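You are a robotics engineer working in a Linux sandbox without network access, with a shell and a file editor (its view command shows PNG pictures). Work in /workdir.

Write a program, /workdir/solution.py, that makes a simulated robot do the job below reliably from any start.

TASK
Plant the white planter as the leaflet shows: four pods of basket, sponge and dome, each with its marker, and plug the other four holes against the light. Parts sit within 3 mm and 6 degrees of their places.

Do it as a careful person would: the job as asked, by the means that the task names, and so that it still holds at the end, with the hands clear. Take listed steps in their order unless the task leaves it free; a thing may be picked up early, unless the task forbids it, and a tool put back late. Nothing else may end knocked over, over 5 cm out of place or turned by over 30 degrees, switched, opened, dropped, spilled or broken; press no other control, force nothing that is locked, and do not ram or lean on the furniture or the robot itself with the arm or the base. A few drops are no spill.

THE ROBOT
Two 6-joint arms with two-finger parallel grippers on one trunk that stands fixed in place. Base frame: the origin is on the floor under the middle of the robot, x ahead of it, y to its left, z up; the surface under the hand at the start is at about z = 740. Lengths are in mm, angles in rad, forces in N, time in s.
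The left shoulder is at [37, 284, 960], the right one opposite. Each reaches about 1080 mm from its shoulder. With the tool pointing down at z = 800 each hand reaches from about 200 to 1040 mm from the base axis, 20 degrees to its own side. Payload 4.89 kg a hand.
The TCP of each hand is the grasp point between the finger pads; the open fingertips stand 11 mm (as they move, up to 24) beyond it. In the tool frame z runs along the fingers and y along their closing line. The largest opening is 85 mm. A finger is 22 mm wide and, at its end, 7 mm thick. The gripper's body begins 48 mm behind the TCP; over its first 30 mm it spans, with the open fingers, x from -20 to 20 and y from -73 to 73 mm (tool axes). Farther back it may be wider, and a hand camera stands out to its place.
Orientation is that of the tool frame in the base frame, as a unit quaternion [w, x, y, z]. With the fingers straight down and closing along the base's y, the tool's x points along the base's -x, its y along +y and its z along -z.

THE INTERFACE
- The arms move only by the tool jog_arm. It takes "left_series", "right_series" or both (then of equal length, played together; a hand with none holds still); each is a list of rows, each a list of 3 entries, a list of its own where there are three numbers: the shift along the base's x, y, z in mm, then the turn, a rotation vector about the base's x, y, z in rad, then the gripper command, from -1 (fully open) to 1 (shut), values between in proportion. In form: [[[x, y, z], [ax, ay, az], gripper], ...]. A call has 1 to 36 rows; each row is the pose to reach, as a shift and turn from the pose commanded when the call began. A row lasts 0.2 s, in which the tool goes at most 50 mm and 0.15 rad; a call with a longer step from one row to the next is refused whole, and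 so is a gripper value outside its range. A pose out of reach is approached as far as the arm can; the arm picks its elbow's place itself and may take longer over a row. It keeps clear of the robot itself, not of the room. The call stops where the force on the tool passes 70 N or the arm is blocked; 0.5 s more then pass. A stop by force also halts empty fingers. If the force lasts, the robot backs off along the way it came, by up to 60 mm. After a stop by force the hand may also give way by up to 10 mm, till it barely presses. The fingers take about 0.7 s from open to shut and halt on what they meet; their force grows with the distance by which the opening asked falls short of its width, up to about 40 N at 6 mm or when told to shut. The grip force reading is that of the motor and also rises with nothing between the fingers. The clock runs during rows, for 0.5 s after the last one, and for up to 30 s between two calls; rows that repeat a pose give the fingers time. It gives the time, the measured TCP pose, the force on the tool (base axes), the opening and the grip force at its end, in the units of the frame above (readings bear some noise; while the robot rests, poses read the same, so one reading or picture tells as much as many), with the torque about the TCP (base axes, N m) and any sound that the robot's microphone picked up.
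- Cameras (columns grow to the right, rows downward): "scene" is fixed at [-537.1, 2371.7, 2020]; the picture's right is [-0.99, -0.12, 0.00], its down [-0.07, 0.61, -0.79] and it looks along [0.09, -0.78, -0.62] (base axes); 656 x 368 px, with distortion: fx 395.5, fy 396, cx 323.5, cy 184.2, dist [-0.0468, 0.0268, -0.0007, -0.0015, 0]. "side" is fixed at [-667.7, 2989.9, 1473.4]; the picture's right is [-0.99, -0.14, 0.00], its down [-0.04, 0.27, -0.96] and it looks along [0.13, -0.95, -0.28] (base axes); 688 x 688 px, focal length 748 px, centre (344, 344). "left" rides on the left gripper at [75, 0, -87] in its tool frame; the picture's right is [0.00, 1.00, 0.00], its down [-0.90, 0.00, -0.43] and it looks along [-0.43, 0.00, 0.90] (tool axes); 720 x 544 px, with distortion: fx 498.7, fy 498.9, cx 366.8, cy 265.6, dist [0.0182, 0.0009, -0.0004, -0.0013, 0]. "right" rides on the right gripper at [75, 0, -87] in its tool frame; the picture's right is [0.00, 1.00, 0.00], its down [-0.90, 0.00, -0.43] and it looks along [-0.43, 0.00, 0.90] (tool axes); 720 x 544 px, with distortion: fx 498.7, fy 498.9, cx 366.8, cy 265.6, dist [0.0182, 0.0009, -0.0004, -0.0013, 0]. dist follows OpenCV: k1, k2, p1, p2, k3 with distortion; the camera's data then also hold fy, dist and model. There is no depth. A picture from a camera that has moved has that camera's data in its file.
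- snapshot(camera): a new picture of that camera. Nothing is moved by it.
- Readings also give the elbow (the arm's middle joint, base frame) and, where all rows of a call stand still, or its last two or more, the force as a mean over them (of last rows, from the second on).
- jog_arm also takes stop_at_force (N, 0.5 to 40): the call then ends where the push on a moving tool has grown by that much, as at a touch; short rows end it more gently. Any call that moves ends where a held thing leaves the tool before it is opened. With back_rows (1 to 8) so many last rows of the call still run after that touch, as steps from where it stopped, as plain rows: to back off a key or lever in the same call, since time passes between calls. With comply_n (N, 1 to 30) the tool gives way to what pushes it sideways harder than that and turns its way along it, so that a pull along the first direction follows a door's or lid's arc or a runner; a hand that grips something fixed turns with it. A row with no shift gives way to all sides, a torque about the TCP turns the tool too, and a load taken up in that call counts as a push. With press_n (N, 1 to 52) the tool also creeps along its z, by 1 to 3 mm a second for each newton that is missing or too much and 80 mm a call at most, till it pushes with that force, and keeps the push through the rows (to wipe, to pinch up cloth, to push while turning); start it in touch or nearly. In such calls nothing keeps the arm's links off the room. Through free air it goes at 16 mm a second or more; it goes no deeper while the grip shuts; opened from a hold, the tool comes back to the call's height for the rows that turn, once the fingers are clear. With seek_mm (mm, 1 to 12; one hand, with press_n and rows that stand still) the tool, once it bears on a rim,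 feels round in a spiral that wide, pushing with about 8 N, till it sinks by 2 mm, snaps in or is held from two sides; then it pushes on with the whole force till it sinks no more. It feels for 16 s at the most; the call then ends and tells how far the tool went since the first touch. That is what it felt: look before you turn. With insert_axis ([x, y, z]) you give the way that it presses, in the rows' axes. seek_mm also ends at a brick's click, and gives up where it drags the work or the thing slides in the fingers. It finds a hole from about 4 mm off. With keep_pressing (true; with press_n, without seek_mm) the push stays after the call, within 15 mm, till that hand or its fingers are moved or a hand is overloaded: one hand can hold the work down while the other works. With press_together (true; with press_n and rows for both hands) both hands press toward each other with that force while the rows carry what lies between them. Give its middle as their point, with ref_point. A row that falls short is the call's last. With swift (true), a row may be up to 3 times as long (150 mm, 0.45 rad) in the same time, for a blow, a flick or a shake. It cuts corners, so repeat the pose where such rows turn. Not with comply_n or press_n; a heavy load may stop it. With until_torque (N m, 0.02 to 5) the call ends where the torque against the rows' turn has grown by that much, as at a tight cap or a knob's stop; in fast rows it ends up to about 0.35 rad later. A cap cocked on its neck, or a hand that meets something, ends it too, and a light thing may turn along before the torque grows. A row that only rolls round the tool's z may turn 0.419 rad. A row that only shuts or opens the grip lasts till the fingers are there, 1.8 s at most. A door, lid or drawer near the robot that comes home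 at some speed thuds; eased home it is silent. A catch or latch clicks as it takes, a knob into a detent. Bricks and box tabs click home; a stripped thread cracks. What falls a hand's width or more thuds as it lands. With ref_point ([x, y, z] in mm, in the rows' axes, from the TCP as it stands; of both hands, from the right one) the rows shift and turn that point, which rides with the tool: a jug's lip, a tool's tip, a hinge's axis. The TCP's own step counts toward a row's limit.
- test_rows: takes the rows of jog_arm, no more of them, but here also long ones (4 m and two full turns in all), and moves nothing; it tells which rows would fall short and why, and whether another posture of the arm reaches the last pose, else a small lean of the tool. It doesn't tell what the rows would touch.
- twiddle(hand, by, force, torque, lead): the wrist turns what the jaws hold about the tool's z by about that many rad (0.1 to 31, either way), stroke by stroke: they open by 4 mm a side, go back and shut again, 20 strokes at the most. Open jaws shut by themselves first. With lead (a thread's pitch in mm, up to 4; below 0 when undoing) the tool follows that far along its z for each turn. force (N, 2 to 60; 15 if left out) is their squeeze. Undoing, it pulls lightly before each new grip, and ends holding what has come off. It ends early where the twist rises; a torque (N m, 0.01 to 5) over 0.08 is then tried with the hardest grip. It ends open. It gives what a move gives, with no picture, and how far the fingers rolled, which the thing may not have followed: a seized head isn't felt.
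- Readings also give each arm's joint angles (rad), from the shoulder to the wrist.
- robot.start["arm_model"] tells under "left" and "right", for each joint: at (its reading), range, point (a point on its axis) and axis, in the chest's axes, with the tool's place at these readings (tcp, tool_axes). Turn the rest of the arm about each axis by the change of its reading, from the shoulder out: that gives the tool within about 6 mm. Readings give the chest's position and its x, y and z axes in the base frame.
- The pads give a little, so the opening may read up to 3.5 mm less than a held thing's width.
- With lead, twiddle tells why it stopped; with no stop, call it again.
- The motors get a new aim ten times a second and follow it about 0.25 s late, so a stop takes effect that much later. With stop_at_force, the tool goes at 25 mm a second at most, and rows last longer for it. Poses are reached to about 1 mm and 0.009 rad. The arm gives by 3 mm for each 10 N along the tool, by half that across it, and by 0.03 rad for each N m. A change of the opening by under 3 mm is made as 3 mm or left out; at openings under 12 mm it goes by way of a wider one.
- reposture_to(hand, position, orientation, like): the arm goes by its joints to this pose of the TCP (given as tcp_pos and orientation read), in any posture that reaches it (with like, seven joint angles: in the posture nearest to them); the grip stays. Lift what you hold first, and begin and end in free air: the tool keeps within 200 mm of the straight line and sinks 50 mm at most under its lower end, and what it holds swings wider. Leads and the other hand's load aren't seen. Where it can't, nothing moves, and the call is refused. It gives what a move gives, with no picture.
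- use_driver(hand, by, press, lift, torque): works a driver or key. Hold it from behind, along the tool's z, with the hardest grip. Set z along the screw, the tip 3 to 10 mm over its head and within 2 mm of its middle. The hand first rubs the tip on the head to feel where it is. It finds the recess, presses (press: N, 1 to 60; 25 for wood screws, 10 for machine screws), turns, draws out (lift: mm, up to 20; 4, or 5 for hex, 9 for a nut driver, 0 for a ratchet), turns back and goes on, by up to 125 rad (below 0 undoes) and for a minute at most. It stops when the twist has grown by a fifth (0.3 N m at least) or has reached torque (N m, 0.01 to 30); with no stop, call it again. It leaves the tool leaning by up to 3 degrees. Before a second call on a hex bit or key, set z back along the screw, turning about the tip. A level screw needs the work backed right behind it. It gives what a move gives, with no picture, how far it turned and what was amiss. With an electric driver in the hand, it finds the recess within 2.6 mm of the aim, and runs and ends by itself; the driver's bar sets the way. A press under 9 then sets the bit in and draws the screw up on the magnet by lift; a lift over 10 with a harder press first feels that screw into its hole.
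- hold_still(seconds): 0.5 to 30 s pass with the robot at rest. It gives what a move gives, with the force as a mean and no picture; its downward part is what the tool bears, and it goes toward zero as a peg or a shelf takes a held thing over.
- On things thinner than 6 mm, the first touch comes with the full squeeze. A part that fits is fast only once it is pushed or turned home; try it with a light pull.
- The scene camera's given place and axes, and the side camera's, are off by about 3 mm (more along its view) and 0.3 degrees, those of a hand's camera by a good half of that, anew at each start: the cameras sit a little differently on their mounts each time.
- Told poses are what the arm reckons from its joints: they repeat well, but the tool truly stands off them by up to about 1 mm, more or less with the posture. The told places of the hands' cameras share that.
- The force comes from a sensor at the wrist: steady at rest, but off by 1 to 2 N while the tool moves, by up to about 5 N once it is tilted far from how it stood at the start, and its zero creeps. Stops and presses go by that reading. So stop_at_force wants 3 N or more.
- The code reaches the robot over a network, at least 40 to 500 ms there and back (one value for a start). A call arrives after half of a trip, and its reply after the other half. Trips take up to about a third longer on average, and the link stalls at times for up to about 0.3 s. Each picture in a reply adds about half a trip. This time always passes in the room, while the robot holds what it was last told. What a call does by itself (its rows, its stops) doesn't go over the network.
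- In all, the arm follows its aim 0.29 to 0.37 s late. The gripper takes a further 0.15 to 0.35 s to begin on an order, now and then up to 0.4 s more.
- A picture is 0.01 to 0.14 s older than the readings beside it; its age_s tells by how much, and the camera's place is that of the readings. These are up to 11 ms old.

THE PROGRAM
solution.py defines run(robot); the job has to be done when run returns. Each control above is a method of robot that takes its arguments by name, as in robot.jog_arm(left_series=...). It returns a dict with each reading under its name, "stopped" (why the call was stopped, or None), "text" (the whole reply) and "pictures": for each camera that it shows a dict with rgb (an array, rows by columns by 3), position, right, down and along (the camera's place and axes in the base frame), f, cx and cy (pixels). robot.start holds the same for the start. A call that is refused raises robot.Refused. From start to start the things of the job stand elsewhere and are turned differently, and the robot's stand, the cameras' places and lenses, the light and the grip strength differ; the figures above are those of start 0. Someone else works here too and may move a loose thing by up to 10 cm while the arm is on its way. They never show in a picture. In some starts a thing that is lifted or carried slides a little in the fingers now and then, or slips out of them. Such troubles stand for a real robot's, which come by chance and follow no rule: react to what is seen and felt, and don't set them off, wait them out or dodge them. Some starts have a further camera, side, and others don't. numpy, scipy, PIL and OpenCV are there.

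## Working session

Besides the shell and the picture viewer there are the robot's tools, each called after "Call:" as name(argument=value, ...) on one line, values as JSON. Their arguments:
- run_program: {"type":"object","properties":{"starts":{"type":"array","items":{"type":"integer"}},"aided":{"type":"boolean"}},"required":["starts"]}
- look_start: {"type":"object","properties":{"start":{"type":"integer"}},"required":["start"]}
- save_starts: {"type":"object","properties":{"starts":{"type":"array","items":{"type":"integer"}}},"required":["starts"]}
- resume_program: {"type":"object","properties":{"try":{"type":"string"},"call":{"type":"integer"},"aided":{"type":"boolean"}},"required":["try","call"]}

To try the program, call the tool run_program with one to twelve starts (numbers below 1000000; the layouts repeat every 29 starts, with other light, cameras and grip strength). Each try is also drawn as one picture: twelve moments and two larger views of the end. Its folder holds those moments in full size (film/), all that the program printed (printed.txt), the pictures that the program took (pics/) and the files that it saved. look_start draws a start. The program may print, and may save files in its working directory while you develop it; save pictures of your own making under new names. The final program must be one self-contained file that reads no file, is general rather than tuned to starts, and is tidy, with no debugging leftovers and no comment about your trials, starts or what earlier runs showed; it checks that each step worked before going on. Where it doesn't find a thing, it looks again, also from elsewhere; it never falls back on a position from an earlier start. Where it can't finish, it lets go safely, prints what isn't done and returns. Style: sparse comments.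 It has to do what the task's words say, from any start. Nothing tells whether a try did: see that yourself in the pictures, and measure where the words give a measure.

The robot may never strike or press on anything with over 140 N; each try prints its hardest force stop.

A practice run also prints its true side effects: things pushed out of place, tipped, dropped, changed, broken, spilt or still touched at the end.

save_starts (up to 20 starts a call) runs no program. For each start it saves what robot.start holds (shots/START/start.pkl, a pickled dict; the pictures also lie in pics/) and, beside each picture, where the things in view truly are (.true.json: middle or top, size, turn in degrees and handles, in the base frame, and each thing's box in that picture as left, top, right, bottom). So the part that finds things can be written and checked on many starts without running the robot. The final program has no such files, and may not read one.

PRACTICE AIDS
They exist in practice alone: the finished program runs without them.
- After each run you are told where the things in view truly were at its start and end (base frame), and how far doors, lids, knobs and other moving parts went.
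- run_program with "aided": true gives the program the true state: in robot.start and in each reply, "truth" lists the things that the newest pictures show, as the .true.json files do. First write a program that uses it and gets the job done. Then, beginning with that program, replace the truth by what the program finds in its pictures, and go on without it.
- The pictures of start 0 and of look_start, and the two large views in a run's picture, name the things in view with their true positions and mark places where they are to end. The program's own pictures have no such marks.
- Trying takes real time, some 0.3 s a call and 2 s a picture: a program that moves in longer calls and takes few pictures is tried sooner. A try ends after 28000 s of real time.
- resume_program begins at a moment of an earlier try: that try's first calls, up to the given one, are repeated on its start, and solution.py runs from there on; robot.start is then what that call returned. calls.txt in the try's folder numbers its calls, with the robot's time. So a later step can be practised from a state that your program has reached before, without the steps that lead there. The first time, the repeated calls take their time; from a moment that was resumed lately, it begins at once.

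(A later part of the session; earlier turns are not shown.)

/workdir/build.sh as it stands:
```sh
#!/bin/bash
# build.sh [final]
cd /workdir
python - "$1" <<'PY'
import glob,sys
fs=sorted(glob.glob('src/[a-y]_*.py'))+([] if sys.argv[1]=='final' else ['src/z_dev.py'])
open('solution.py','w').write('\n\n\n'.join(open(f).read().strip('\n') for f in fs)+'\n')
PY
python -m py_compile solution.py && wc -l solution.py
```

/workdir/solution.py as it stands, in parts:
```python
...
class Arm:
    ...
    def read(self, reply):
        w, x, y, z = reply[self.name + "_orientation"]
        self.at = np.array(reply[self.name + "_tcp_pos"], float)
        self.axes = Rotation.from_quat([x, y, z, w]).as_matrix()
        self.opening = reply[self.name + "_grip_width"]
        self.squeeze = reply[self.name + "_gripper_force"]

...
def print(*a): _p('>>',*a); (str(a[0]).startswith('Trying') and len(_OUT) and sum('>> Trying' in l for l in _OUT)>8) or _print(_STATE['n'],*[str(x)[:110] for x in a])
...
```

```bash
cd /workdir; ./build.sh final; awk 'length>120{print FILENAME":"FNR": "length}' solution.py; python -m pyflakes solution.py 2>&1 | head; python - <<'E'
import re,collections
s=open('solution.py').read()
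w=collections.Counter(re.findall(r'[A-Za-z_]\w*',s))
print([n for n in re.findall(r'def (\w+)',s)+re.findall(r'^([A-Z_]+)\b',s,re.M) if w[n]<2])
E
sed -n '/^def plan_drag/,/^def inspection_poses/p;/^def open_spots/,/^def resting_poses/p' src/g_plan.py; sed -n '/    def drag/,/    def measure_held/p;/    def bring/,/    def fill/p' src/h_job.py
```

```text
2037 solution.py
python3.13: No module named pyflakes
['run']
def plan_drag(room, arm, part):
    """The pose at which the shut fingers bear on a part that is hemmed in, and the shift that frees it; or None."""
    parts, points, presses, shifts = room.parts(but=part), part.points(), [], []
    spot = part.p + (32 * part.axis if part.kind.hue else 6 * Z)

    def free(p, R):
        poses = [(p, R), (p - 50 * R[:, 2], R)]
        return all(arm.reaches(*pose) for pose in poses) and (clearance(room, arm, poses, 0, parts) > [1, 6]).all()

    leans = [(0, 0), *itertools.product(range(0, 360, 30), (12, 24, 36))]
    for (azimuth, lean), yaw, aside in itertools.product(leans, (0, 90, 180, 270), (0, 6)):
        R = tool_axes(-leaning(azimuth, lean), heading(azimuth + yaw))
        edge = [11 * np.sign(round(R[2, 0], 1)), 7 * np.sign(round(R[2, 1], 1)), -finger_reach(0)]
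        p = spot + aside * heading(azimuth) + R @ edge
        if free(p, R):
            presses.append((lean / 10 + aside / 2 + abs(arm.posture(p, R).twist) / 100, p, R))
    least = min(room.space_around(points, parts), 3) - 1.5
    for azimuth in range(0, 360, 15):
        for length in range(10, 201, 10):
            shift = length * heading(azimuth)
            space = room.space_around(points + shift, parts)
            if space < least:
                break
            shifts += [(length / 10 - min(space, 45), shift)] * (length > 20)
    options = [(cost + extra, p, R, shift) for cost, p, R in presses for extra, shift in shifts]
    for _, p, R, shift in sorted(options, key=lambda option: option[0])[:3000]:
        if all(free(q, R) for q in np.linspace(p + shift, p, int(norm(shift) / 15) + 1)):
            return p, R, shift
    return None


def inspection_poses(room, arm, then, R):
def open_spots(room, arm, parts):
    """Level places on the table and the boards, as (cost, spot), the roomiest and handiest first."""
    near, wall, _ = room.table.min(axis=0)
    spots = grid(np.arange(near + 50, room.planter[0] + 300, 15), arm.sign * np.arange(-60, 560, 15), 0)
    x, y = spots[:, :2].T
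    spots[:, 2] = room.level(spots)
    space = np.minimum(room.leaflet_distance(spots + 60 * Z), room.planter_distance(spots + 60 * Z)) / 1.5
    space = np.minimum(space, parts_distance(spots + 15 * Z, parts, 110))
    costs = np.linalg.norm(spots - arm.p, axis=1) / 300 + (110 - np.minimum(space, 110)) / 30
    for excess in (near + 80 - x, x - room.planter[0] - 120, wall + 200 - y, 3 * (45 - space)):
        costs += np.maximum(excess, 0) / 15
    fit = (room.level(spots, 32) == room.level(spots, -32)) & (space > 28) & (spots[:, 2] <= BOARD) & (y > wall + 130)
    return [(costs[i], spots[i]) for i in np.argsort(costs) if fit[i]]


def resting_poses(room, arm, attempt):
    def drag(self, part):
        """Draws a part that can't be taken where it lies into the open, with a light press of the fingertips."""
        arm, plan = self.arm, part.cut == -99 and plan_drag(self.room, self.arm, part)
        if not plan:
            raise Setback(f"there is no way to take the {part.kind.name}")
        p, R, shift = plan
        arm.set_opening(0.0)
        self.go([(p - 50 * R[:, 2], R)])
        arm.home_in(p + 3 * R[:, 2], R, 1.5, stop_at_force=3)
        arm.play([(arm.p + shift * t, arm.R) for t in np.r_[[0] * 4, np.linspace(0, 1, int(norm(shift) / 4) + 2)]],
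                 press_n=3, insert_axis=[0, 0, -1])
        arm.slide(-50 * R[:, 2], 10)
        self.room.loose.remove(part)
        self.look_around(part.p + shift, 300)

    def measure_held(self, view, grip):
    def bring(self, kind):
        room, sites = self.room, self.open_sites(kind)
        part = min(room.loose_of(kind), key=self.awkwardness)
        tries, self.spot = self.tries_on(part), part.p
        self.attempts.append((kind, part.p))
        self.use_nearer(part.p if tries < 2 or tries % 2 or abs(part.p[1]) > 280 else 2 * room.deck_middle() - part.p)
        part = self.examine(part)
        site = room.site_of(part, sites)
        if site is None:
            fewest = min(self.misses.count((kind.name, site)) for site in sites)
            sites = [site for site in sites if self.misses.count((kind.name, site)) <= fewest + tries // 2]
            plan = plan_grasp(room, self.arm, part, sites, tries)
            if plan is None:
                return self.drag(part)
            self.take(part, plan)
            if plan.site is None or not self.insert(plan.grip, sites):
                self.lay_down()
        else:
            room.loose.remove(part)
            room.set.add((kind.name, site))
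        self.spot = None

    def fill(self, kind):
```

```bash
cd /workdir && wc -l solution.py && ./build.sh final && wc -l solution.py && python -c "import ast;ast.parse(open('solution.py').read())" && grep -n "open(" solution.py | head
```

```text
2037 solution.py
2037 solution.py
2037 solution.py
```

Call:
run_program(starts=[320,322,324,327,332,336,337,338,339,343,346,347])

```text
start 320: the program ran to its end; ended at 1099 s after 499 calls; force stops 0; side effects: none; picture: runs/054_start320/film.png
truly, at the start (base frame, mm): white planter middle [546.0, 10.0, 787.0], turned -81.0 degrees; pod basket middle [359.0, 188.0, 755.0], turned -42.0 degrees; sown peat sponge middle [449.0, 360.0, 768.0], turned -55.0 degrees; pod dome middle [413.0, -203.0, 759.0], turned 73.0 degrees; hole plug middle [400.0, -305.0, 759.0], turned 132.0 degrees; basil marker middle [403.0, -398.0, 794.0], turned -91.0 degrees; pod basket middle [473.0, 251.0, 773.0], turned -90.0 degrees; sown peat sponge middle [488.0, 382.0, 750.0], turned -157.0 degrees; pod dome middle [479.0, -260.0, 765.0], turned -91.0 degrees; hole plug middle [477.0, -333.0, 759.0], turned -66.0 degrees; dill marker middle [475.0, -400.0, 794.0], turned -91.0 degrees; pod basket middle [545.0, 251.0, 773.0], turned -90.0 degrees; sown peat sponge middle [545.0, 326.0, 768.0], turned -90.0 degrees; pod dome middle [551.0, -234.0, 765.0], turned -69.0 degrees; hole plug middle [549.0, -335.0, 759.0], turned -41.0 degrees; thyme marker middle [547.0, -402.0, 794.0], turned -91.0 degrees
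truly, at the end (base frame, mm): white planter middle [546.0, 10.0, 787.0], turned -81.0 degrees; pod basket middle [593.0, -81.0, 810.0], turned 0.0 degrees; sown peat sponge middle [496.0, 122.0, 807.0], turned -77.0 degrees; pod dome middle [570.0, 62.0, 844.0], turned 23.0 degrees; hole plug middle [558.0, 133.0, 835.0], turned -80.0 degrees; pod basket middle [496.0, 122.0, 810.0], turned -121.0 degrees; sown peat sponge middle [593.0, -81.0, 807.0], turned 102.0 degrees; pod dome middle [519.0, -19.0, 844.0], turned -67.0 degrees; hole plug middle [507.0, 51.0, 835.0], turned 99.0 degrees; pod basket middle [570.0, 62.0, 810.0], turned -110.0 degrees; sown peat sponge middle [571.0, 61.0, 807.0], turned -110.0 degrees; pod dome middle [593.0, -80.0, 844.0], turned -46.0 degrees; hole plug middle [582.0, -9.0, 835.0], turned 99.0 degrees; pod basket middle [519.0, -20.0, 810.0], turned -125.0 degrees; sown peat sponge middle [520.0, -20.0, 807.0], turned -125.0 degrees; pod dome middle [496.0, 123.0, 844.0], turned -53.0 degrees
Trying again: the plug slipped out of the fingers

start 322: the program ran to its end; ended at 1225 s after 505 calls; force stops 0; side effects: none; picture: runs/054_start322/film.png
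truly, at the start (base frame, mm): white planter middle [717.0, -12.0, 787.0], turned 103.0 degrees; pod basket middle [517.0, 259.0, 752.0], turned 70.0 degrees; sown peat sponge middle [582.0, 286.0, 768.0], turned -5.0 degrees; pod dome middle [568.0, -119.0, 757.0], turned -170.0 degrees; hole plug middle [544.0, -309.0, 751.0], turned -63.0 degrees; basil marker middle [601.0, -384.0, 794.0], turned -90.0 degrees; pod basket middle [673.0, 251.0, 773.0], turned -90.0 degrees; sown peat sponge middle [646.0, 356.0, 768.0], turned -56.0 degrees; pod dome middle [644.0, -249.0, 765.0], turned -64.0 degrees; hole plug middle [673.0, -317.0, 759.0], turned -65.0 degrees; dill marker middle [673.0, -384.0, 794.0], turned -90.0 degrees; pod basket middle [745.0, 251.0, 773.0], turned -90.0 degrees; sown peat sponge middle [745.0, 326.0, 768.0], turned -90.0 degrees; pod dome middle [745.0, -244.0, 765.0], turned -90.0 degrees; hole plug middle [745.0, -317.0, 759.0], turned -40.0 degrees; thyme marker middle [745.0, -384.0, 794.0], turned -90.0 degrees
truly, at the end (base frame, mm): white planter middle [717.0, -12.0, 787.0], turned 103.0 degrees; pod basket middle [696.0, -65.0, 810.0], turned -156.0 degrees; sown peat sponge middle [775.0, -120.0, 807.0], turned -26.0 degrees; pod dome middle [742.0, 20.0, 844.0], turned -176.0 degrees; hole plug middle [727.0, 90.0, 835.0], turned 103.0 degrees; pod basket middle [664.0, 76.0, 810.0], turned -107.0 degrees; sown peat sponge middle [664.0, 76.0, 807.0], turned -74.0 degrees; pod dome middle [696.0, -64.0, 844.0], turned -52.0 degrees; hole plug middle [680.0, 6.0, 835.0], turned 103.0 degrees; pod basket middle [742.0, 20.0, 810.0], turned -107.0 degrees; sown peat sponge middle [743.0, 20.0, 807.0], turned -108.0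 degrees; pod dome middle [775.0, -120.0, 844.0], turned -77.0 degrees; hole plug middle [759.0, -51.0, 835.0], turned 104.0 degrees; thyme marker middle [735.0, 50.0, 847.0], turned 103.0 degrees; pod basket middle [774.0, -121.0, 810.0], turned 160.0 degrees; sown peat sponge middle [696.0, -66.0, 807.0], turned -117.0 degrees

start 324: the program ran to its end; ended at 1059 s after 509 calls; force stops 0; side effects: none; picture: runs/054_start324/film.png
truly, at the start (base frame, mm): white planter middle [656.0, -23.0, 787.0], turned -19.0 degrees; pod basket middle [514.0, 182.0, 755.0], turned -32.0 degrees; sown peat sponge middle [588.0, 380.0, 750.0], turned -179.0 degrees; pod dome middle [528.0, -192.0, 760.0], turned -36.0 degrees; hole plug middle [536.0, -311.0, 759.0], turned 66.0 degrees; basil marker middle [551.0, -384.0, 794.0], turned -90.0 degrees; pod basket middle [623.0, 245.0, 773.0], turned -91.0 degrees; sown peat sponge middle [625.0, 320.0, 768.0], turned -91.0 degrees; pod dome middle [614.0, -212.0, 765.0], turned -156.0 degrees; hole plug middle [623.0, -317.0, 759.0], turned -65.0 degrees; dill marker middle [623.0, -384.0, 794.0], turned -90.0 degrees; pod basket middle [695.0, 244.0, 773.0], turned -91.0 degrees; sown peat sponge middle [729.0, 378.0, 750.0], turned -3.0 degrees; pod dome middle [702.0, -189.0, 759.0], turned -13.0 degrees; hole plug middle [695.0, -317.0, 759.0], turned -40.0 degrees; thyme marker middle [695.0, -384.0, 794.0], turned -90.0 degrees
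truly, at the end (base frame, mm): white planter middle [656.0, -23.0, 787.0], turned -19.0 degrees; pod basket middle [759.0, -24.0, 810.0], turned -56.0 degrees; sown peat sponge middle [759.0, -25.0, 807.0], turned 99.0 degrees; pod dome middle [759.0, -24.0, 844.0], turned -108.0 degrees; hole plug middle [737.0, -86.0, 835.0], turned -20.0 degrees; basil marker middle [562.0, -24.0, 847.0], turned -19.0 degrees; pod basket middle [533.0, -14.0, 810.0], turned -128.0 degrees; sown peat sponge middle [532.0, -14.0, 807.0], turned -128.0 degrees; hole plug middle [601.0, -38.0, 835.0], turned -19.0 degrees; dill marker middle [652.0, 12.0, 847.0], turned -20.0 degrees; pod basket middle [622.0, 23.0, 810.0], turned -111.0 degrees; sown peat sponge middle [669.0, -62.0, 807.0], turned -125.0 degrees; pod dome middle [669.0, -62.0, 844.0], turned -76.0 degrees; hole plug middle [690.0, -1.0, 835.0], turned -19.0 degrees; thyme marker middle [698.0, -72.0, 847.0], turned -20.0 degrees; pod basket middle [668.0, -62.0, 810.0], turned -126.0 degrees

start 327: the program ran to its end; ended at 1313 s after 527 calls; force stops 0; side effects: none; picture: runs/054_start327/film.png
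truly, at the start (base frame, mm): white planter middle [520.0, 2.0, 787.0], turned -90.0 degrees; pod basket middle [367.0, 230.0, 773.0], turned -47.0 degrees; sown peat sponge middle [437.0, 382.0, 750.0], turned 23.0 degrees; pod dome middle [372.0, -165.0, 756.0], turned 140.0 degrees; hole plug middle [377.0, -303.0, 759.0], turned 33.0 degrees; basil marker middle [408.0, -407.0, 794.0], turned -87.0 degrees; pod basket middle [473.0, 251.0, 773.0], turned -90.0 degrees; sown peat sponge middle [473.0, 326.0, 768.0], turned -90.0 degrees; pod dome middle [472.0, -263.0, 765.0], turned -87.0 degrees; hole plug middle [476.0, -336.0, 759.0], turned -62.0 degrees; dill marker middle [480.0, -403.0, 794.0], turned -87.0 degrees; pod basket middle [586.0, 188.0, 755.0], turned 171.0 degrees; sown peat sponge middle [545.0, 326.0, 768.0], turned -90.0 degrees; pod dome middle [553.0, -181.0, 757.0], turned -161.0 degrees; hole plug middle [548.0, -332.0, 759.0], turned -37.0 degrees; thyme marker middle [552.0, -399.0, 794.0], turned -87.0 degrees
truly, at the end (base frame, mm): white planter middle [520.0, 2.0, 787.0], turned -90.0 degrees; pod basket middle [489.0, 121.0, 810.0], turned -60.0 degrees; sown peat sponge middle [551.0, -95.0, 807.0], turned -60.0 degrees; pod dome middle [489.0, -22.0, 844.0], turned 158.0 degrees; hole plug middle [488.0, 50.0, 835.0], turned 89.0 degrees; basil marker middle [489.0, 90.0, 847.0], turned -90.0 degrees; pod basket middle [489.0, -22.0, 810.0], turned -120.0 degrees; sown peat sponge middle [490.0, 121.0, 807.0], turned -106.0 degrees; pod dome middle [552.0, -96.0, 844.0], turned -71.0 degrees; hole plug middle [553.0, 121.0, 835.0], turned 90.0 degrees; dill marker middle [552.0, 17.0, 847.0], turned -91.0 degrees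; pod basket middle [552.0, -95.0, 810.0], turned -163.0 degrees; sown peat sponge middle [489.0, -23.0, 807.0], turned -120.0 degrees; pod dome middle [489.0, 121.0, 844.0], turned 17.0 degrees; hole plug middle [552.0, -23.0, 835.0], turned 90.0 degrees; thyme marker middle [488.0, -54.0, 847.0], turned -91.0 degrees

start 332: the program ran to its end; ended at 1274 s after 558 calls; force stops 0; side effects: none; picture: runs/054_start332/film.png
truly, at the start (base frame, mm): white planter middle [463.0, -11.0, 787.0], turned -88.0 degrees; pod basket middle [305.0, 234.0, 752.0], turned -64.0 degrees; sown peat sponge middle [361.0, 310.0, 768.0], turned 93.0 degrees; pod dome middle [389.0, -245.0, 765.0], turned 135.0 degrees; hole plug middle [364.0, -313.0, 759.0], turned -25.0 degrees; pod basket middle [473.0, 251.0, 773.0], turned -90.0 degrees; sown peat sponge middle [473.0, 326.0, 768.0], turned -90.0 degrees; pod dome middle [473.0, -241.0, 765.0], turned -92.0 degrees; hole plug middle [470.0, -314.0, 759.0], turned -67.0 degrees; pod basket middle [548.0, 218.0, 773.0], turned 89.0 degrees; sown peat sponge middle [585.0, 384.0, 750.0], turned 166.0 degrees; pod dome middle [545.0, -243.0, 765.0], turned -92.0 degrees; hole plug middle [542.0, -316.0, 759.0], turned -42.0 degrees; thyme marker middle [540.0, -383.0, 794.0], turned -92.0 degrees; pod basket middle [638.0, 160.0, 764.0], turned 65.0 degrees; sown peat sponge middle [635.0, 287.0, 768.0], turned -74.0 degrees
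truly, at the end (base frame, mm): white planter middle [462.0, -13.0, 787.0], turned -87.0 degrees; pod basket middle [499.0, -107.0, 810.0], turned 122.0 degrees; sown peat sponge middle [425.0, 105.0, 807.0], turned 69.0 degrees; pod dome middle [432.0, -39.0, 844.0], turned 162.0 degrees; hole plug middle [428.0, 33.0, 835.0], turned 94.0 degrees; pod basket middle [425.0, 105.0, 810.0], turned -117.0 degrees; sown peat sponge middle [492.0, 36.0, 807.0], turned -117.0 degrees; pod dome middle [425.0, 105.0, 844.0], turned -78.0 degrees; hole plug middle [489.0, 109.0, 835.0], turned 92.0 degrees; pod basket middle [491.0, 36.0, 810.0], turned 62.0 degrees; sown peat sponge middle [499.0, -107.0, 807.0], turned 40.0 degrees; pod dome middle [499.0, -107.0, 844.0], turned -74.0 degrees; hole plug middle [495.0, -36.0, 835.0], turned 93.0 degrees; pod basket middle [432.0, -39.0, 810.0], turned 26.0 degrees; sown peat sponge middle [431.0, -39.0, 807.0], turned -108.0 degrees; pod dome middle [492.0, 36.0, 844.0], turned -60.0 degrees
Trying again: the fingers met something on the way to the dome

start 336: the program ran to its end; ended at 1250 s after 556 calls; force stops 0; side effects: none; picture: runs/054_start336/film.png
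truly, at the start (base frame, mm): white planter middle [750.0, -12.0, 787.0], turned -97.0 degrees; pod basket middle [575.0, 215.0, 773.0], turned -149.0 degrees; sown peat sponge middle [559.0, 389.0, 750.0], turned 165.0 degrees; pod dome middle [614.0, -144.0, 756.0], turned -99.0 degrees; hole plug middle [575.0, -275.0, 759.0], turned -145.0 degrees; basil marker middle [594.0, -385.0, 794.0], turned -94.0 degrees; pod basket middle [687.0, 295.0, 773.0], turned 121.0 degrees; sown peat sponge middle [648.0, 370.0, 759.0], turned 128.0 degrees; pod dome middle [675.0, -250.0, 765.0], turned -94.0 degrees; hole plug middle [670.0, -323.0, 759.0], turned -69.0 degrees; dill marker middle [666.0, -389.0, 794.0], turned -94.0 degrees; pod basket middle [758.0, 187.0, 755.0], turned -145.0 degrees; sown peat sponge middle [704.0, 358.0, 768.0], turned -83.0 degrees; pod dome middle [747.0, -254.0, 765.0], turned -94.0 degrees; hole plug middle [742.0, -327.0, 759.0], turned -44.0 degrees; thyme marker middle [738.0, -394.0, 794.0], turned -94.0 degrees
truly, at the end (base frame, mm): white planter middle [750.0, -12.0, 787.0], turned -97.0 degrees; pod basket middle [733.0, 111.0, 810.0], turned -166.0 degrees; sown peat sponge middle [770.0, -112.0, 807.0], turned -13.0 degrees; pod dome middle [734.0, 111.0, 844.0], turned -172.0 degrees; hole plug middle [724.0, 38.0, 835.0], turned -97.0 degrees; basil marker middle [728.0, 79.0, 847.0], turned -97.0 degrees; pod basket middle [716.0, -32.0, 810.0], turned 97.0 degrees; sown peat sponge middle [732.0, 110.0, 807.0], turned 45.0 degrees; pod dome middle [717.0, -32.0, 844.0], turned -72.0 degrees; hole plug middle [778.0, -40.0, 835.0], turned 83.0 degrees; dill marker middle [783.0, 0.0, 847.0], turned -97.0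 degrees; pod basket middle [770.0, -111.0, 810.0], turned -54.0 degrees; sown peat sponge middle [717.0, -32.0, 807.0], turned -97.0 degrees; pod dome middle [770.0, -112.0, 844.0], turned -87.0 degrees; hole plug middle [707.0, -103.0, 835.0], turned 83.0 degrees; thyme marker middle [711.0, -63.0, 847.0], turned -97.0 degrees

start 337: the program ran to its end; ended at 1243 s after 562 calls; force stops 0; side effects: none; picture: runs/054_start337/film.png
truly, at the start (base frame, mm): white planter middle [605.0, 5.0, 787.0], turned -87.0 degrees; pod basket middle [501.0, 251.0, 773.0], turned -90.0 degrees; sown peat sponge middle [460.0, 332.0, 768.0], turned 166.0 degrees; pod dome middle [467.0, -176.0, 756.0], turned -19.0 degrees; hole plug middle [448.0, -334.0, 755.0], turned 50.0 degrees; basil marker middle [501.0, -384.0, 794.0], turned -90.0 degrees; pod basket middle [563.0, 192.0, 764.0], turned -87.0 degrees; sown peat sponge middle [584.0, 358.0, 768.0], turned 55.0 degrees; pod dome middle [563.0, -205.0, 765.0], turned 128.0 degrees; hole plug middle [573.0, -317.0, 759.0], turned -65.0 degrees; dill marker middle [573.0, -384.0, 794.0], turned -90.0 degrees; pod basket middle [645.0, 251.0, 773.0], turned -90.0 degrees; sown peat sponge middle [655.0, 386.0, 750.0], turned 174.0 degrees; pod dome middle [640.0, -189.0, 759.0], turned 101.0 degrees; hole plug middle [645.0, -317.0, 759.0], turned -40.0 degrees; thyme marker middle [645.0, -384.0, 794.0], turned -90.0 degrees
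truly, at the end (base frame, mm): white planter middle [605.0, 6.0, 787.0], turned -87.0 degrees; pod basket middle [568.0, 123.0, 810.0], turned -102.0 degrees; sown peat sponge middle [567.0, 123.0, 807.0], turned 158.0 degrees; pod dome middle [643.0, -88.0, 844.0], turned -59.0 degrees; hole plug middle [639.0, -16.0, 835.0], turned 94.0 degrees; basil marker middle [569.0, 92.0, 847.0], turned -87.0 degrees; pod basket middle [643.0, -88.0, 810.0], turned -50.0 degrees; sown peat sponge middle [576.0, -19.0, 807.0], turned 30.0 degrees; pod dome middle [576.0, -20.0, 844.0], turned 111.0 degrees; hole plug middle [632.0, 126.0, 835.0], turned 94.0 degrees; dill marker middle [636.0, 24.0, 847.0], turned -86.0 degrees; pod basket middle [576.0, -20.0, 810.0], turned -117.0 degrees; sown peat sponge middle [643.0, -89.0, 807.0], turned 13.0 degrees; pod dome middle [635.0, 54.0, 844.0], turned 42.0 degrees; hole plug middle [572.0, 51.0, 835.0], turned 94.0 degrees; thyme marker middle [577.0, -51.0, 847.0], turned -87.0 degrees
Trying again: the plug slipped out of the fingers
Trying again: the plug slipped out of the fingers

start 338: the program ran to its end; ended at 1394 s after 597 calls; force stops 0; side effects: none; picture: runs/054_start338/film.png
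truly, at the start (base frame, mm): white planter middle [513.0, -7.0, 787.0], turned -14.0 degrees; pod basket middle [401.0, 251.0, 773.0], turned -90.0 degrees; sown peat sponge middle [399.0, 355.0, 768.0], turned -86.0 degrees; pod basket middle [473.0, 251.0, 773.0], turned -90.0 degrees; sown peat sponge middle [510.0, 381.0, 750.0], turned 175.0 degrees; pod basket middle [524.0, 184.0, 755.0], turned 20.0 degrees; sown peat sponge middle [566.0, 355.0, 768.0], turned 166.0 degrees; pod dome middle [563.0, -189.0, 757.0], turned -77.0 degrees; hole plug middle [545.0, -317.0, 759.0], turned -40.0 degrees; thyme marker middle [545.0, -384.0, 794.0], turned -90.0 degrees; pod basket middle [639.0, 186.0, 755.0], turned 161.0 degrees; sown peat sponge middle [617.0, 326.0, 768.0], turned -90.0 degrees; pod dome middle [617.0, -244.0, 765.0], turned -90.0 degrees; hole plug middle [617.0, -317.0, 759.0], turned -15.0 degrees; mint marker middle [617.0, -384.0, 794.0], turned -90.0 degrees; basket board middle [509.0, 286.0, 752.0], turned -90.0 degrees
truly, at the end (base frame, mm): white planter middle [513.0, -7.0, 787.0], turned -14.0 degrees; pod basket middle [390.0, -8.0, 810.0], turned -134.0 degrees; sown peat sponge middle [390.0, -8.0, 807.0], turned -112.0 degrees; pod dome middle [615.0, 0.0, 844.0], turned 28.0 degrees; hole plug middle [599.0, -62.0, 835.0], turned -15.0 degrees; basil marker middle [420.0, -16.0, 847.0], turned -15.0 degrees; pod basket middle [475.0, 36.0, 810.0], turned -120.0 degrees; sown peat sponge middle [615.0, 0.0, 807.0], turned 19.0 degrees; pod dome middle [390.0, -7.0, 844.0], turned -59.0 degrees; hole plug middle [459.0, -26.0, 835.0], turned -14.0 degrees; dill marker middle [506.0, 28.0, 847.0], turned -15.0 degrees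; pod basket middle [529.0, -44.0, 810.0], turned 129.0 degrees; sown peat sponge middle [475.0, 36.0, 807.0], turned 139.0 degrees; pod dome middle [476.0, 36.0, 844.0], turned -41.0 degrees; hole plug middle [545.0, 18.0, 835.0], turned -15.0 degrees; thyme marker middle [559.0, -52.0, 847.0], turned -14.0 degrees
Trying again: the dome is no longer where it was

start 339: the program ran to its end; ended at 1680 s after 664 calls; force stops 0; side effects: none; picture: runs/054_start339/film.png
truly, at the start (base frame, mm): white planter middle [501.0, -23.0, 787.0], turned -31.0 degrees; pod basket middle [335.0, 196.0, 755.0], turned 128.0 degrees; sown peat sponge middle [371.0, 272.0, 768.0], turned -13.0 degrees; pod basket middle [473.0, 201.0, 773.0], turned -90.0 degrees; sown peat sponge middle [473.0, 276.0, 768.0], turned -90.0 degrees; hole plug middle [463.0, -366.0, 759.0], turned -64.0 degrees; pod basket middle [545.0, 201.0, 773.0], turned -90.0 degrees; sown peat sponge middle [545.0, 276.0, 768.0], turned -90.0 degrees; pod dome middle [530.0, -274.0, 765.0], turned -77.0 degrees; hole plug middle [535.0, -365.0, 759.0], turned -39.0 degrees; pod basket middle [617.0, 201.0, 773.0], turned -90.0 degrees; sown peat sponge middle [617.0, 276.0, 768.0], turned -90.0 degrees; pod dome middle [595.0, -237.0, 760.0], turned -74.0 degrees; hole plug middle [607.0, -363.0, 759.0], turned -14.0 degrees; mint marker middle [609.0, -430.0, 794.0], turned -89.0 degrees; dome board middle [499.0, -358.0, 759.0], turned -89.0 degrees
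truly, at the end (base frame, mm): white planter middle [501.0, -23.0, 787.0], turned -31.0 degrees; pod basket middle [601.0, -45.0, 810.0], turned -47.0 degrees; sown peat sponge middle [382.0, 10.0, 807.0], turned -38.0 degrees; pod dome middle [382.0, 10.0, 844.0], turned -51.0 degrees; hole plug middle [539.0, -9.0, 835.0], turned 150.0 degrees; basil marker middle [409.0, -6.0, 847.0], turned -31.0 degrees; pod basket middle [382.0, 10.0, 810.0], turned -121.0 degrees; sown peat sponge middle [478.0, 28.0, 807.0], turned -120.0 degrees; pod dome middle [506.0, -63.0, 844.0], turned -125.0 degrees; hole plug middle [568.0, -100.0, 835.0], turned -30.0 degrees; dill marker middle [504.0, 13.0, 847.0], turned -31.0 degrees; pod basket middle [477.0, 28.0, 810.0], turned -120.0 degrees; sown peat sponge middle [506.0, -63.0, 807.0], turned -121.0 degrees; pod dome middle [477.0, 28.0, 844.0], turned -47.0 degrees; hole plug middle [444.0, -27.0, 835.0], turned -30.0 degrees; thyme marker middle [533.0, -79.0, 847.0], turned -30.0 degrees
Trying again: the plug slipped out of the fingers
Trying again: the plug slipped out of the fingers
Trying again: the plug is no longer where it was

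start 343: the program ran to its end; ended at 1199 s after 500 calls; force stops 0; side effects: none; picture: runs/054_start343/film.png
truly, at the start (base frame, mm): white planter middle [697.0, 3.0, 787.0], turned -90.0 degrees; pod basket middle [570.0, 275.0, 773.0], turned 108.0 degrees; sown peat sponge middle [621.0, 360.0, 768.0], turned -48.0 degrees; pod dome middle [561.0, -221.0, 765.0], turned -17.0 degrees; hole plug middle [546.0, -324.0, 755.0], turned -8.0 degrees; basil marker middle [598.0, -385.0, 794.0], turned -91.0 degrees; pod basket middle [673.0, 251.0, 773.0], turned -90.0 degrees; sown peat sponge middle [673.0, 326.0, 768.0], turned -90.0 degrees; pod dome middle [668.0, -192.0, 759.0], turned 77.0 degrees; hole plug middle [658.0, -282.0, 759.0], turned -179.0 degrees; dill marker middle [670.0, -387.0, 794.0], turned -91.0 degrees; pod basket middle [762.0, 217.0, 773.0], turned 61.0 degrees; sown peat sponge middle [727.0, 297.0, 768.0], turned -122.0 degrees; pod dome middle [745.0, -248.0, 765.0], turned -91.0 degrees; hole plug middle [743.0, -321.0, 759.0], turned -41.0 degrees; thyme marker middle [742.0, -388.0, 794.0], turned -91.0 degrees
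truly, at the end (base frame, mm): white planter middle [697.0, 3.0, 787.0], turned -90.0 degrees; pod basket middle [666.0, 123.0, 810.0], turned 91.0 degrees; sown peat sponge middle [666.0, 122.0, 807.0], turned -60.0 degrees; pod dome middle [729.0, -93.0, 844.0], turned -4.0 degrees; hole plug middle [665.0, -93.0, 835.0], turned 90.0 degrees; basil marker middle [665.0, 92.0, 847.0], turned -90.0 degrees; pod basket middle [666.0, -22.0, 810.0], turned -120.0 degrees; sown peat sponge middle [666.0, -22.0, 807.0], turned -118.0 degrees; pod dome middle [665.0, 123.0, 844.0], turned 17.0 degrees; hole plug middle [728.0, 122.0, 835.0], turned -90.0 degrees; dill marker middle [729.0, 19.0, 847.0], turned -90.0 degrees; pod basket middle [729.0, 50.0, 810.0], turned 18.0 degrees; sown peat sponge middle [729.0, 50.0, 807.0], turned -136.0 degrees; pod dome middle [665.0, -21.0, 844.0], turned -62.0 degrees; hole plug middle [666.0, 50.0, 835.0], turned 90.0 degrees; thyme marker middle [665.0, -52.0, 847.0], turned -90.0 degrees
Trying again: the fingers met something on the way to the dome

start 346: the program ran to its end; ended at 1153 s after 475 calls; force stops 0; side effects: none; picture: runs/054_start346/film.png
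truly, at the start (base frame, mm): white planter middle [650.0, -71.0, 787.0], turned -30.0 degrees; pod basket middle [471.0, 110.0, 752.0], turned 90.0 degrees; sown peat sponge middle [551.0, 226.0, 768.0], turned -90.0 degrees; pod dome middle [527.0, -259.0, 756.0], turned -37.0 degrees; hole plug middle [500.0, -382.0, 755.0], turned 73.0 degrees; basil marker middle [551.0, -484.0, 794.0], turned -90.0 degrees; pod basket middle [623.0, 151.0, 773.0], turned -90.0 degrees; sown peat sponge middle [589.0, 282.0, 750.0], turned -3.0 degrees; pod dome middle [622.0, -290.0, 760.0], turned 166.0 degrees; hole plug middle [623.0, -417.0, 759.0], turned -65.0 degrees; dill marker middle [623.0, -484.0, 794.0], turned -90.0 degrees; pod basket middle [695.0, 151.0, 773.0], turned -90.0 degrees; sown peat sponge middle [703.0, 295.0, 750.0], turned -17.0 degrees; pod dome middle [679.0, -339.0, 765.0], turned 92.0 degrees; hole plug middle [710.0, -428.0, 759.0], turned 91.0 degrees; thyme marker middle [695.0, -484.0, 794.0], turned -90.0 degrees
truly, at the end (base frame, mm): white planter middle [650.0, -71.0, 787.0], turned -30.0 degrees; pod basket middle [750.0, -92.0, 810.0], turned -175.0 degrees; sown peat sponge middle [532.0, -37.0, 807.0], turned -121.0 degrees; pod dome middle [531.0, -38.0, 844.0], turned -7.0 degrees; hole plug middle [564.0, 17.0, 835.0], turned -31.0 degrees; pod basket middle [532.0, -38.0, 810.0], turned -121.0 degrees; sown peat sponge middle [750.0, -92.0, 807.0], turned 169.0 degrees; pod dome middle [750.0, -92.0, 844.0], turned 88.0 degrees; hole plug middle [717.0, -147.0, 835.0], turned -30.0 degrees; pod basket middle [625.0, -20.0, 810.0], turned -121.0 degrees; sown peat sponge middle [655.0, -111.0, 807.0], turned 160.0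 degrees; pod dome middle [655.0, -110.0, 844.0], turned 106.0 degrees; hole plug middle [593.0, -74.0, 835.0], turned 150.0 degrees; thyme marker middle [683.0, -127.0, 847.0], turned -30.0 degrees; pod basket middle [655.0, -110.0, 810.0], turned 141.0 degrees; sown peat sponge middle [626.0, -19.0, 807.0], turned -121.0 degrees

start 347: the program ran to its end; ended at 1384 s after 553 calls; force stops 0; side effects: none; picture: runs/054_start347/film.png
truly, at the start (base frame, mm): white planter middle [590.0, 19.0, 787.0], turned 99.0 degrees; pod basket middle [444.0, 186.0, 755.0], turned 12.0 degrees; sown peat sponge middle [451.0, 326.0, 768.0], turned -90.0 degrees; hole plug middle [440.0, -275.0, 759.0], turned 67.0 degrees; pod basket middle [523.0, 251.0, 773.0], turned -90.0 degrees; sown peat sponge middle [523.0, 326.0, 768.0], turned -90.0 degrees; pod dome middle [491.0, -183.0, 756.0], turned -87.0 degrees; hole plug middle [523.0, -317.0, 759.0], turned -65.0 degrees; dill marker middle [523.0, -384.0, 794.0], turned -90.0 degrees; pod basket middle [595.0, 251.0, 773.0], turned -90.0 degrees; sown peat sponge middle [611.0, 383.0, 750.0], turned -38.0 degrees; pod dome middle [614.0, -188.0, 757.0], turned -101.0 degrees; hole plug middle [595.0, -317.0, 759.0], turned -40.0 degrees; thyme marker middle [595.0, -384.0, 794.0], turned -90.0 degrees; pod basket middle [667.0, 251.0, 773.0], turned -90.0 degrees; sown peat sponge middle [667.0, 326.0, 768.0], turned -90.0 degrees
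truly, at the end (base frame, mm): white planter middle [589.0, 17.0, 787.0], turned 100.0 degrees; pod basket middle [639.0, -95.0, 810.0], turned 19.0 degrees; sown peat sponge middle [543.0, 107.0, 807.0], turned -110.0 degrees; pod dome middle [615.0, 48.0, 844.0], turned 79.0 degrees; hole plug middle [603.0, 118.0, 835.0], turned 99.0 degrees; basil marker middle [635.0, -64.0, 847.0], turned 99.0 degrees; pod basket middle [542.0, 107.0, 810.0], turned -110.0 degrees; sown peat sponge middle [617.0, 47.0, 807.0], turned -112.0 degrees; pod dome middle [566.0, -34.0, 844.0], turned -154.0 degrees; hole plug middle [553.0, 38.0, 835.0], turned 99.0 degrees; dill marker middle [560.0, -4.0, 847.0], turned 99.0 degrees; pod basket middle [616.0, 48.0, 810.0], turned -112.0 degrees; sown peat sponge middle [639.0, -95.0, 807.0], turned 163.0 degrees; pod dome middle [640.0, -95.0, 844.0], turned -166.0 degrees; hole plug middle [629.0, -23.0, 835.0], turned 99.0 degrees; thyme marker middle [611.0, 78.0, 847.0], turned 99.0 degrees
Trying again: the basil marker slipped out of the fingers
```

```bash
cd /workdir && cat dev/end.py && python dev/end.py 054 2>&1 | tail -5; ls runs/054_start320 runs/054_start320/film
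```

```text
# end.py RUN [a b]: the last wide inspection view of each try -> pics/m.png
import glob,sys,json,cv2,numpy as np
im=[]; D=sorted(glob.glob('/workdir/runs/%s*'%sys.argv[1]))
if len(sys.argv)>2: D=D[int(sys.argv[2]):int(sys.argv[3])]
for d in D:
    F=sorted(glob.glob(d+'/pics/*.json'),key=lambda x:int(x.split('/')[-1].split('_')[0]))
    W=[f for f in F if 'true' not in f and 1085<json.load(open(f))['position'][2]<1230]
    a=cv2.imread(W[-1].replace('.json','.png'))[30:370,90:650][::-1,::-1].astype(np.float32)
    a=(255*np.clip(a/np.percentile(a,99),0,1)**0.75).astype(np.uint8)
    a=cv2.resize(a,None,fx=.92,fy=.92,interpolation=cv2.INTER_AREA); cv2.putText(a,d[-3:],(3,16),0,.6,(0,255,0),2); im.append(a)
while len(im)%3: im.append(im[0]*0)
cv2.imwrite('/workdir/pics/m.png',np.vstack([np.hstack(im[i:i+3]) for i in range(0,len(im),3)]))
runs/054_start320:
calls.txt
film
film.png
pics
printed.txt
solution.py

runs/054_start320/film:
00_0s.png
01_38s.png
02_94s.png
03_122s.png
04_177s.png
05_254s.png
06_360s.png
07_496s.png
08_692s.png
09_813s.png
10_954s.png
11_1099s.png
```

View /workdir/pics/m.png

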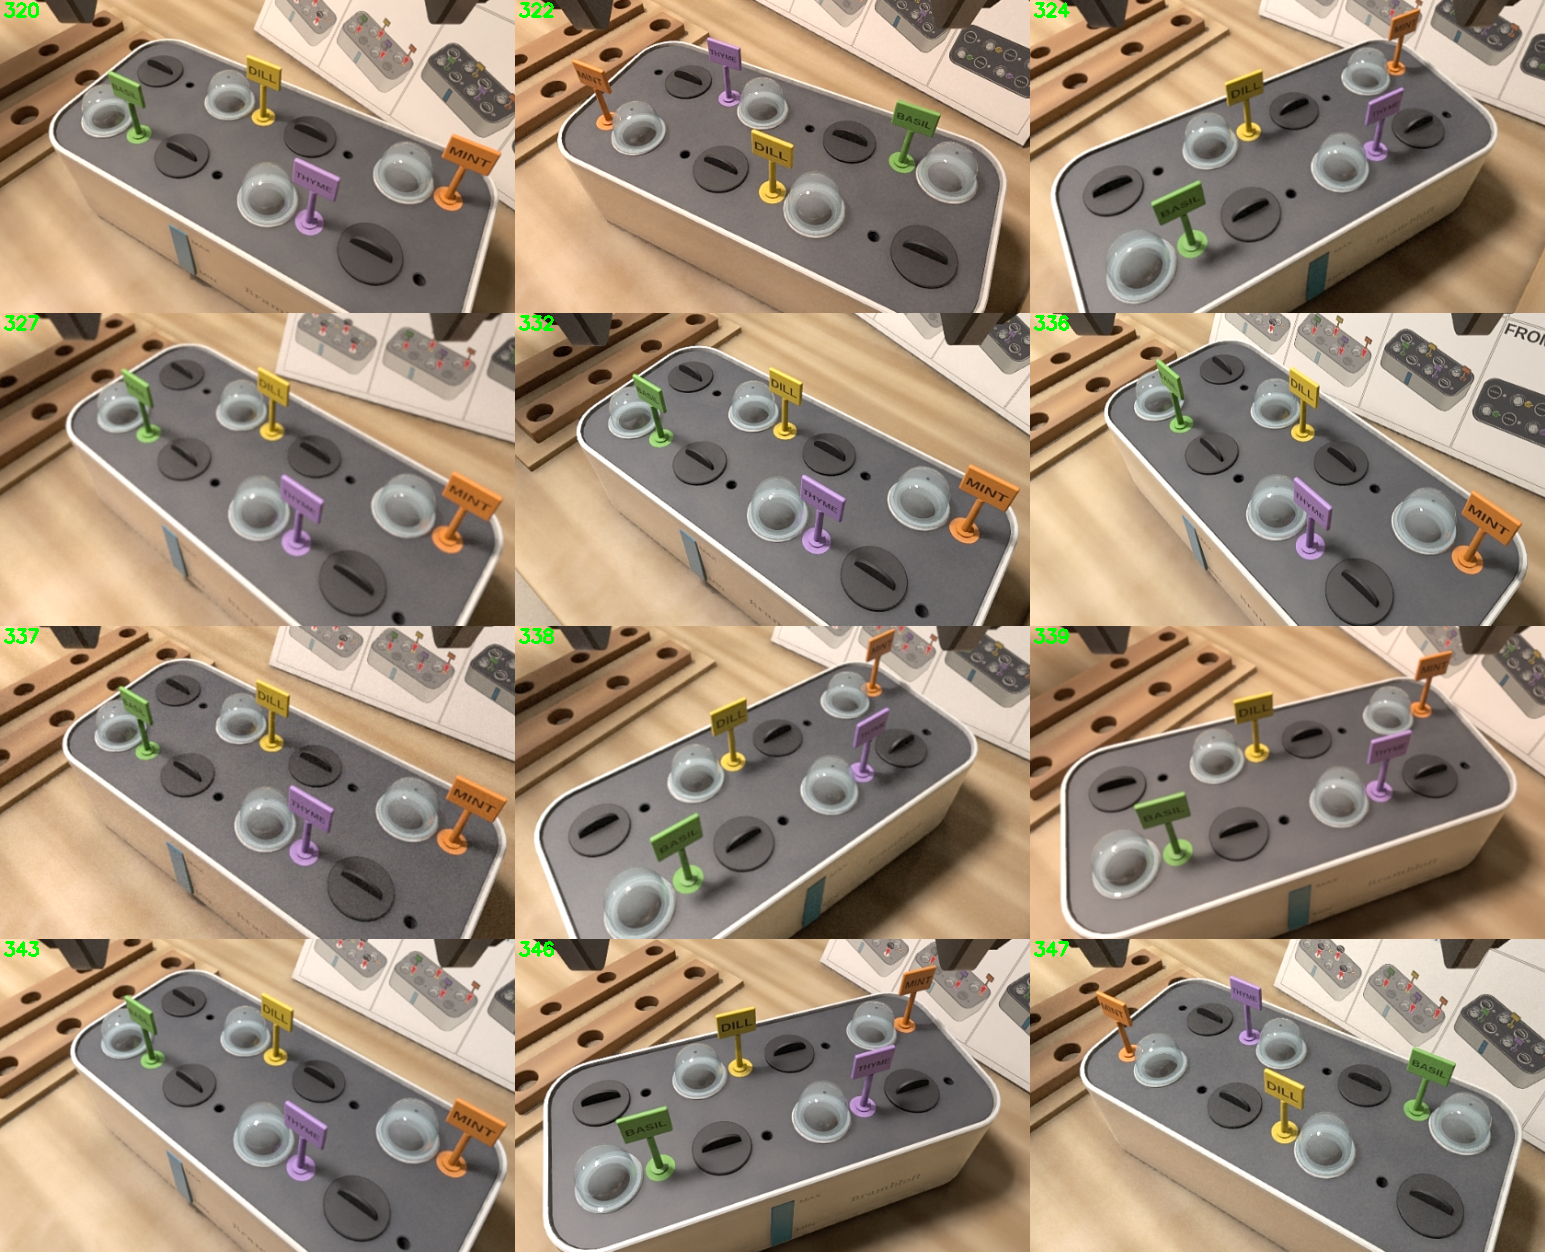

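View /workdir/runs/054_start339/film.png

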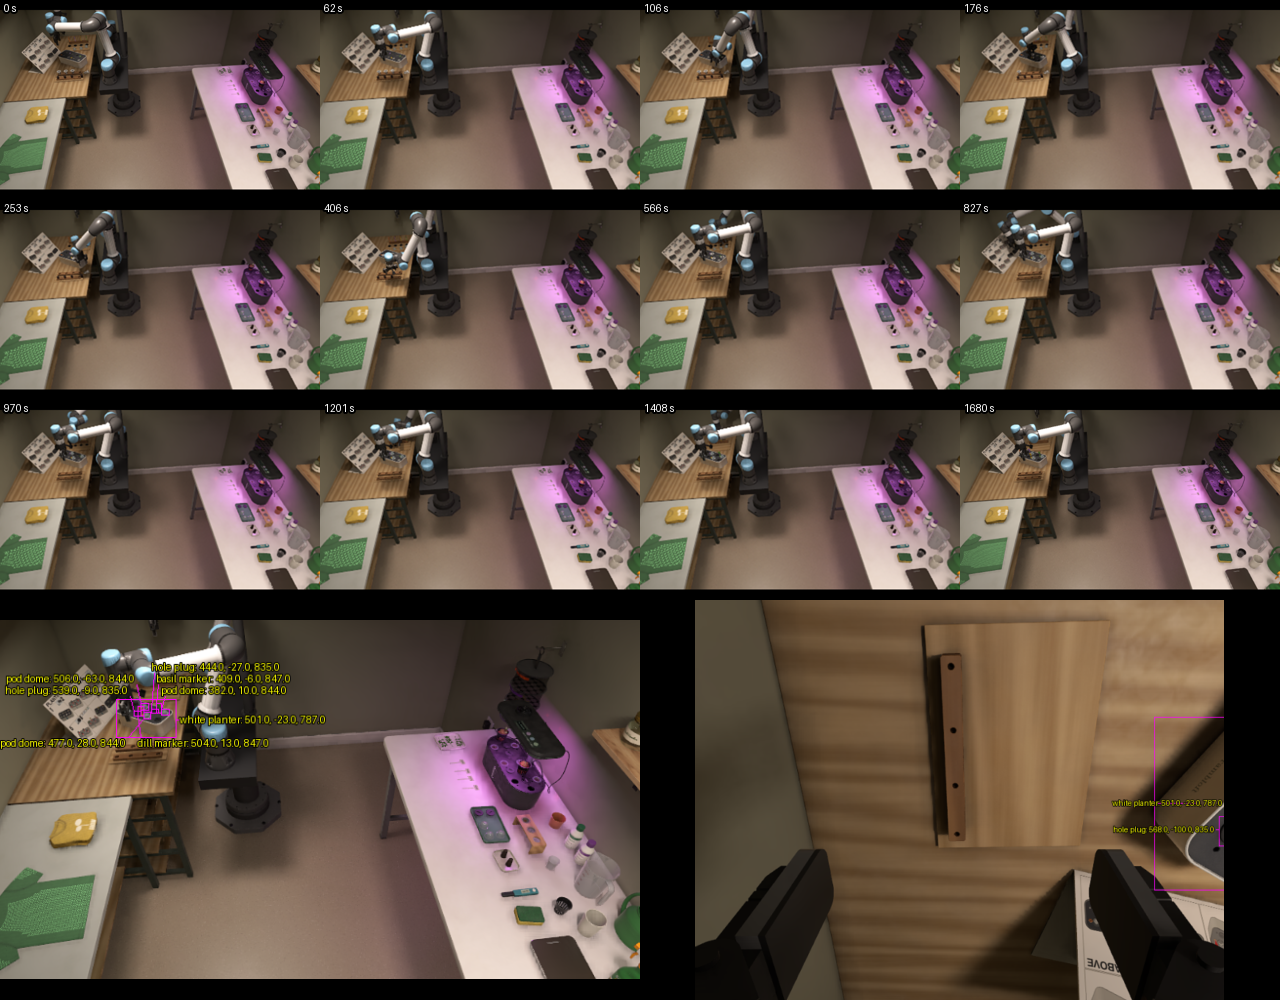

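```bash
cd /workdir && cmp solution.py runs/054_start339/solution.py && echo same; grep -n -i -E "trial|start [0-9]|earlier|debug|TODO|truth|pickle|imwrite|\.save|savez" solution.py; echo ---; grep -n "#" solution.py | head -60; echo ---; grep -n "print(" solution.py; echo ---; grep -n "^import\|^from" solution.py
```

```text
same
743:        trials = [(shifted(part, move * step), shifted(part, -move * step)) for move in moves]
748:            slopes = np.array([soft(patch.draw(a) - patch.draw(b)) for a, b in trials]) / (2 * step)
1344:def viewpoints(room, arm, target, tilt, distance, azimuth=None, earlier=(), parts=None):
1345:    """Tool poses for a look at the target, the best first: as near the wishes as may be, unlike earlier views."""
1353:            cost += sum(max(0, 1.3 * tilt - angle(toward, view.at - target)) / (0.3 * tilt) for view in earlier)
1634:            views.append(self.view(target, tilt, distance, earlier=views, parts=parts))
1732:            views.append(self.view(part.p, tilt, 200, earlier=views, parts=others))
---
69:# ---------------------------------------------------------------- arms
241:# ---------------------------------------------------------------- pictures
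373:# ---------------------------------------------------------------- planter, boards, leaflet
561:# ---------------------------------------------------------------- parts
563:# profile: convex pieces as (radius, height) about the part's middle; plate: the fin or flag as (half width, from, to);
564:# seat: height of the middle once in place; hue: a marker's colour as (pale, green).
924:# ---------------------------------------------------------------- the room as the robot knows it
1273:# ---------------------------------------------------------------- ways, viewpoints and grasps
1364:# piece: the one that is gripped, or None for the part's two ends; height: where on the axis; depth: how far the
1365:# fingertips should reach past that; ask: the opening to close to; flat: whether it is taken by its faces;
1366:# fits: whether it can be set in its place so; cost: how much less sure a hold it is.
1367:# The thin dome cracks in a firm grip, so the fingers are set a little under its width and pushed down over it.
1567:# ---------------------------------------------------------------- the job
1576:    # -------- moving and looking
1637:    # -------- finding things
1746:    # -------- taking a part
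1804:    # -------- putting it down
1893:    # -------- the steps
---
1938:                print("Trying again:", setback)
1990:                print("Looking again:", setback)
2000:                print("Looking again:", setback)
2004:            print("Not done: nothing is planted, as the planter was not made out")
2031:                    print(f"Not done: the {kind.name} at hole {site + 1}")
2033:                    print(f"Set but not confirmed: the {kind.name} at hole {site + 1}")
---
2:import contextlib
3:import copy
4:import functools
5:import itertools
6:from collections import namedtuple
8:import cv2
9:import numpy as np
10:from scipy import ndimage
11:from scipy.spatial.transform import Rotation
```

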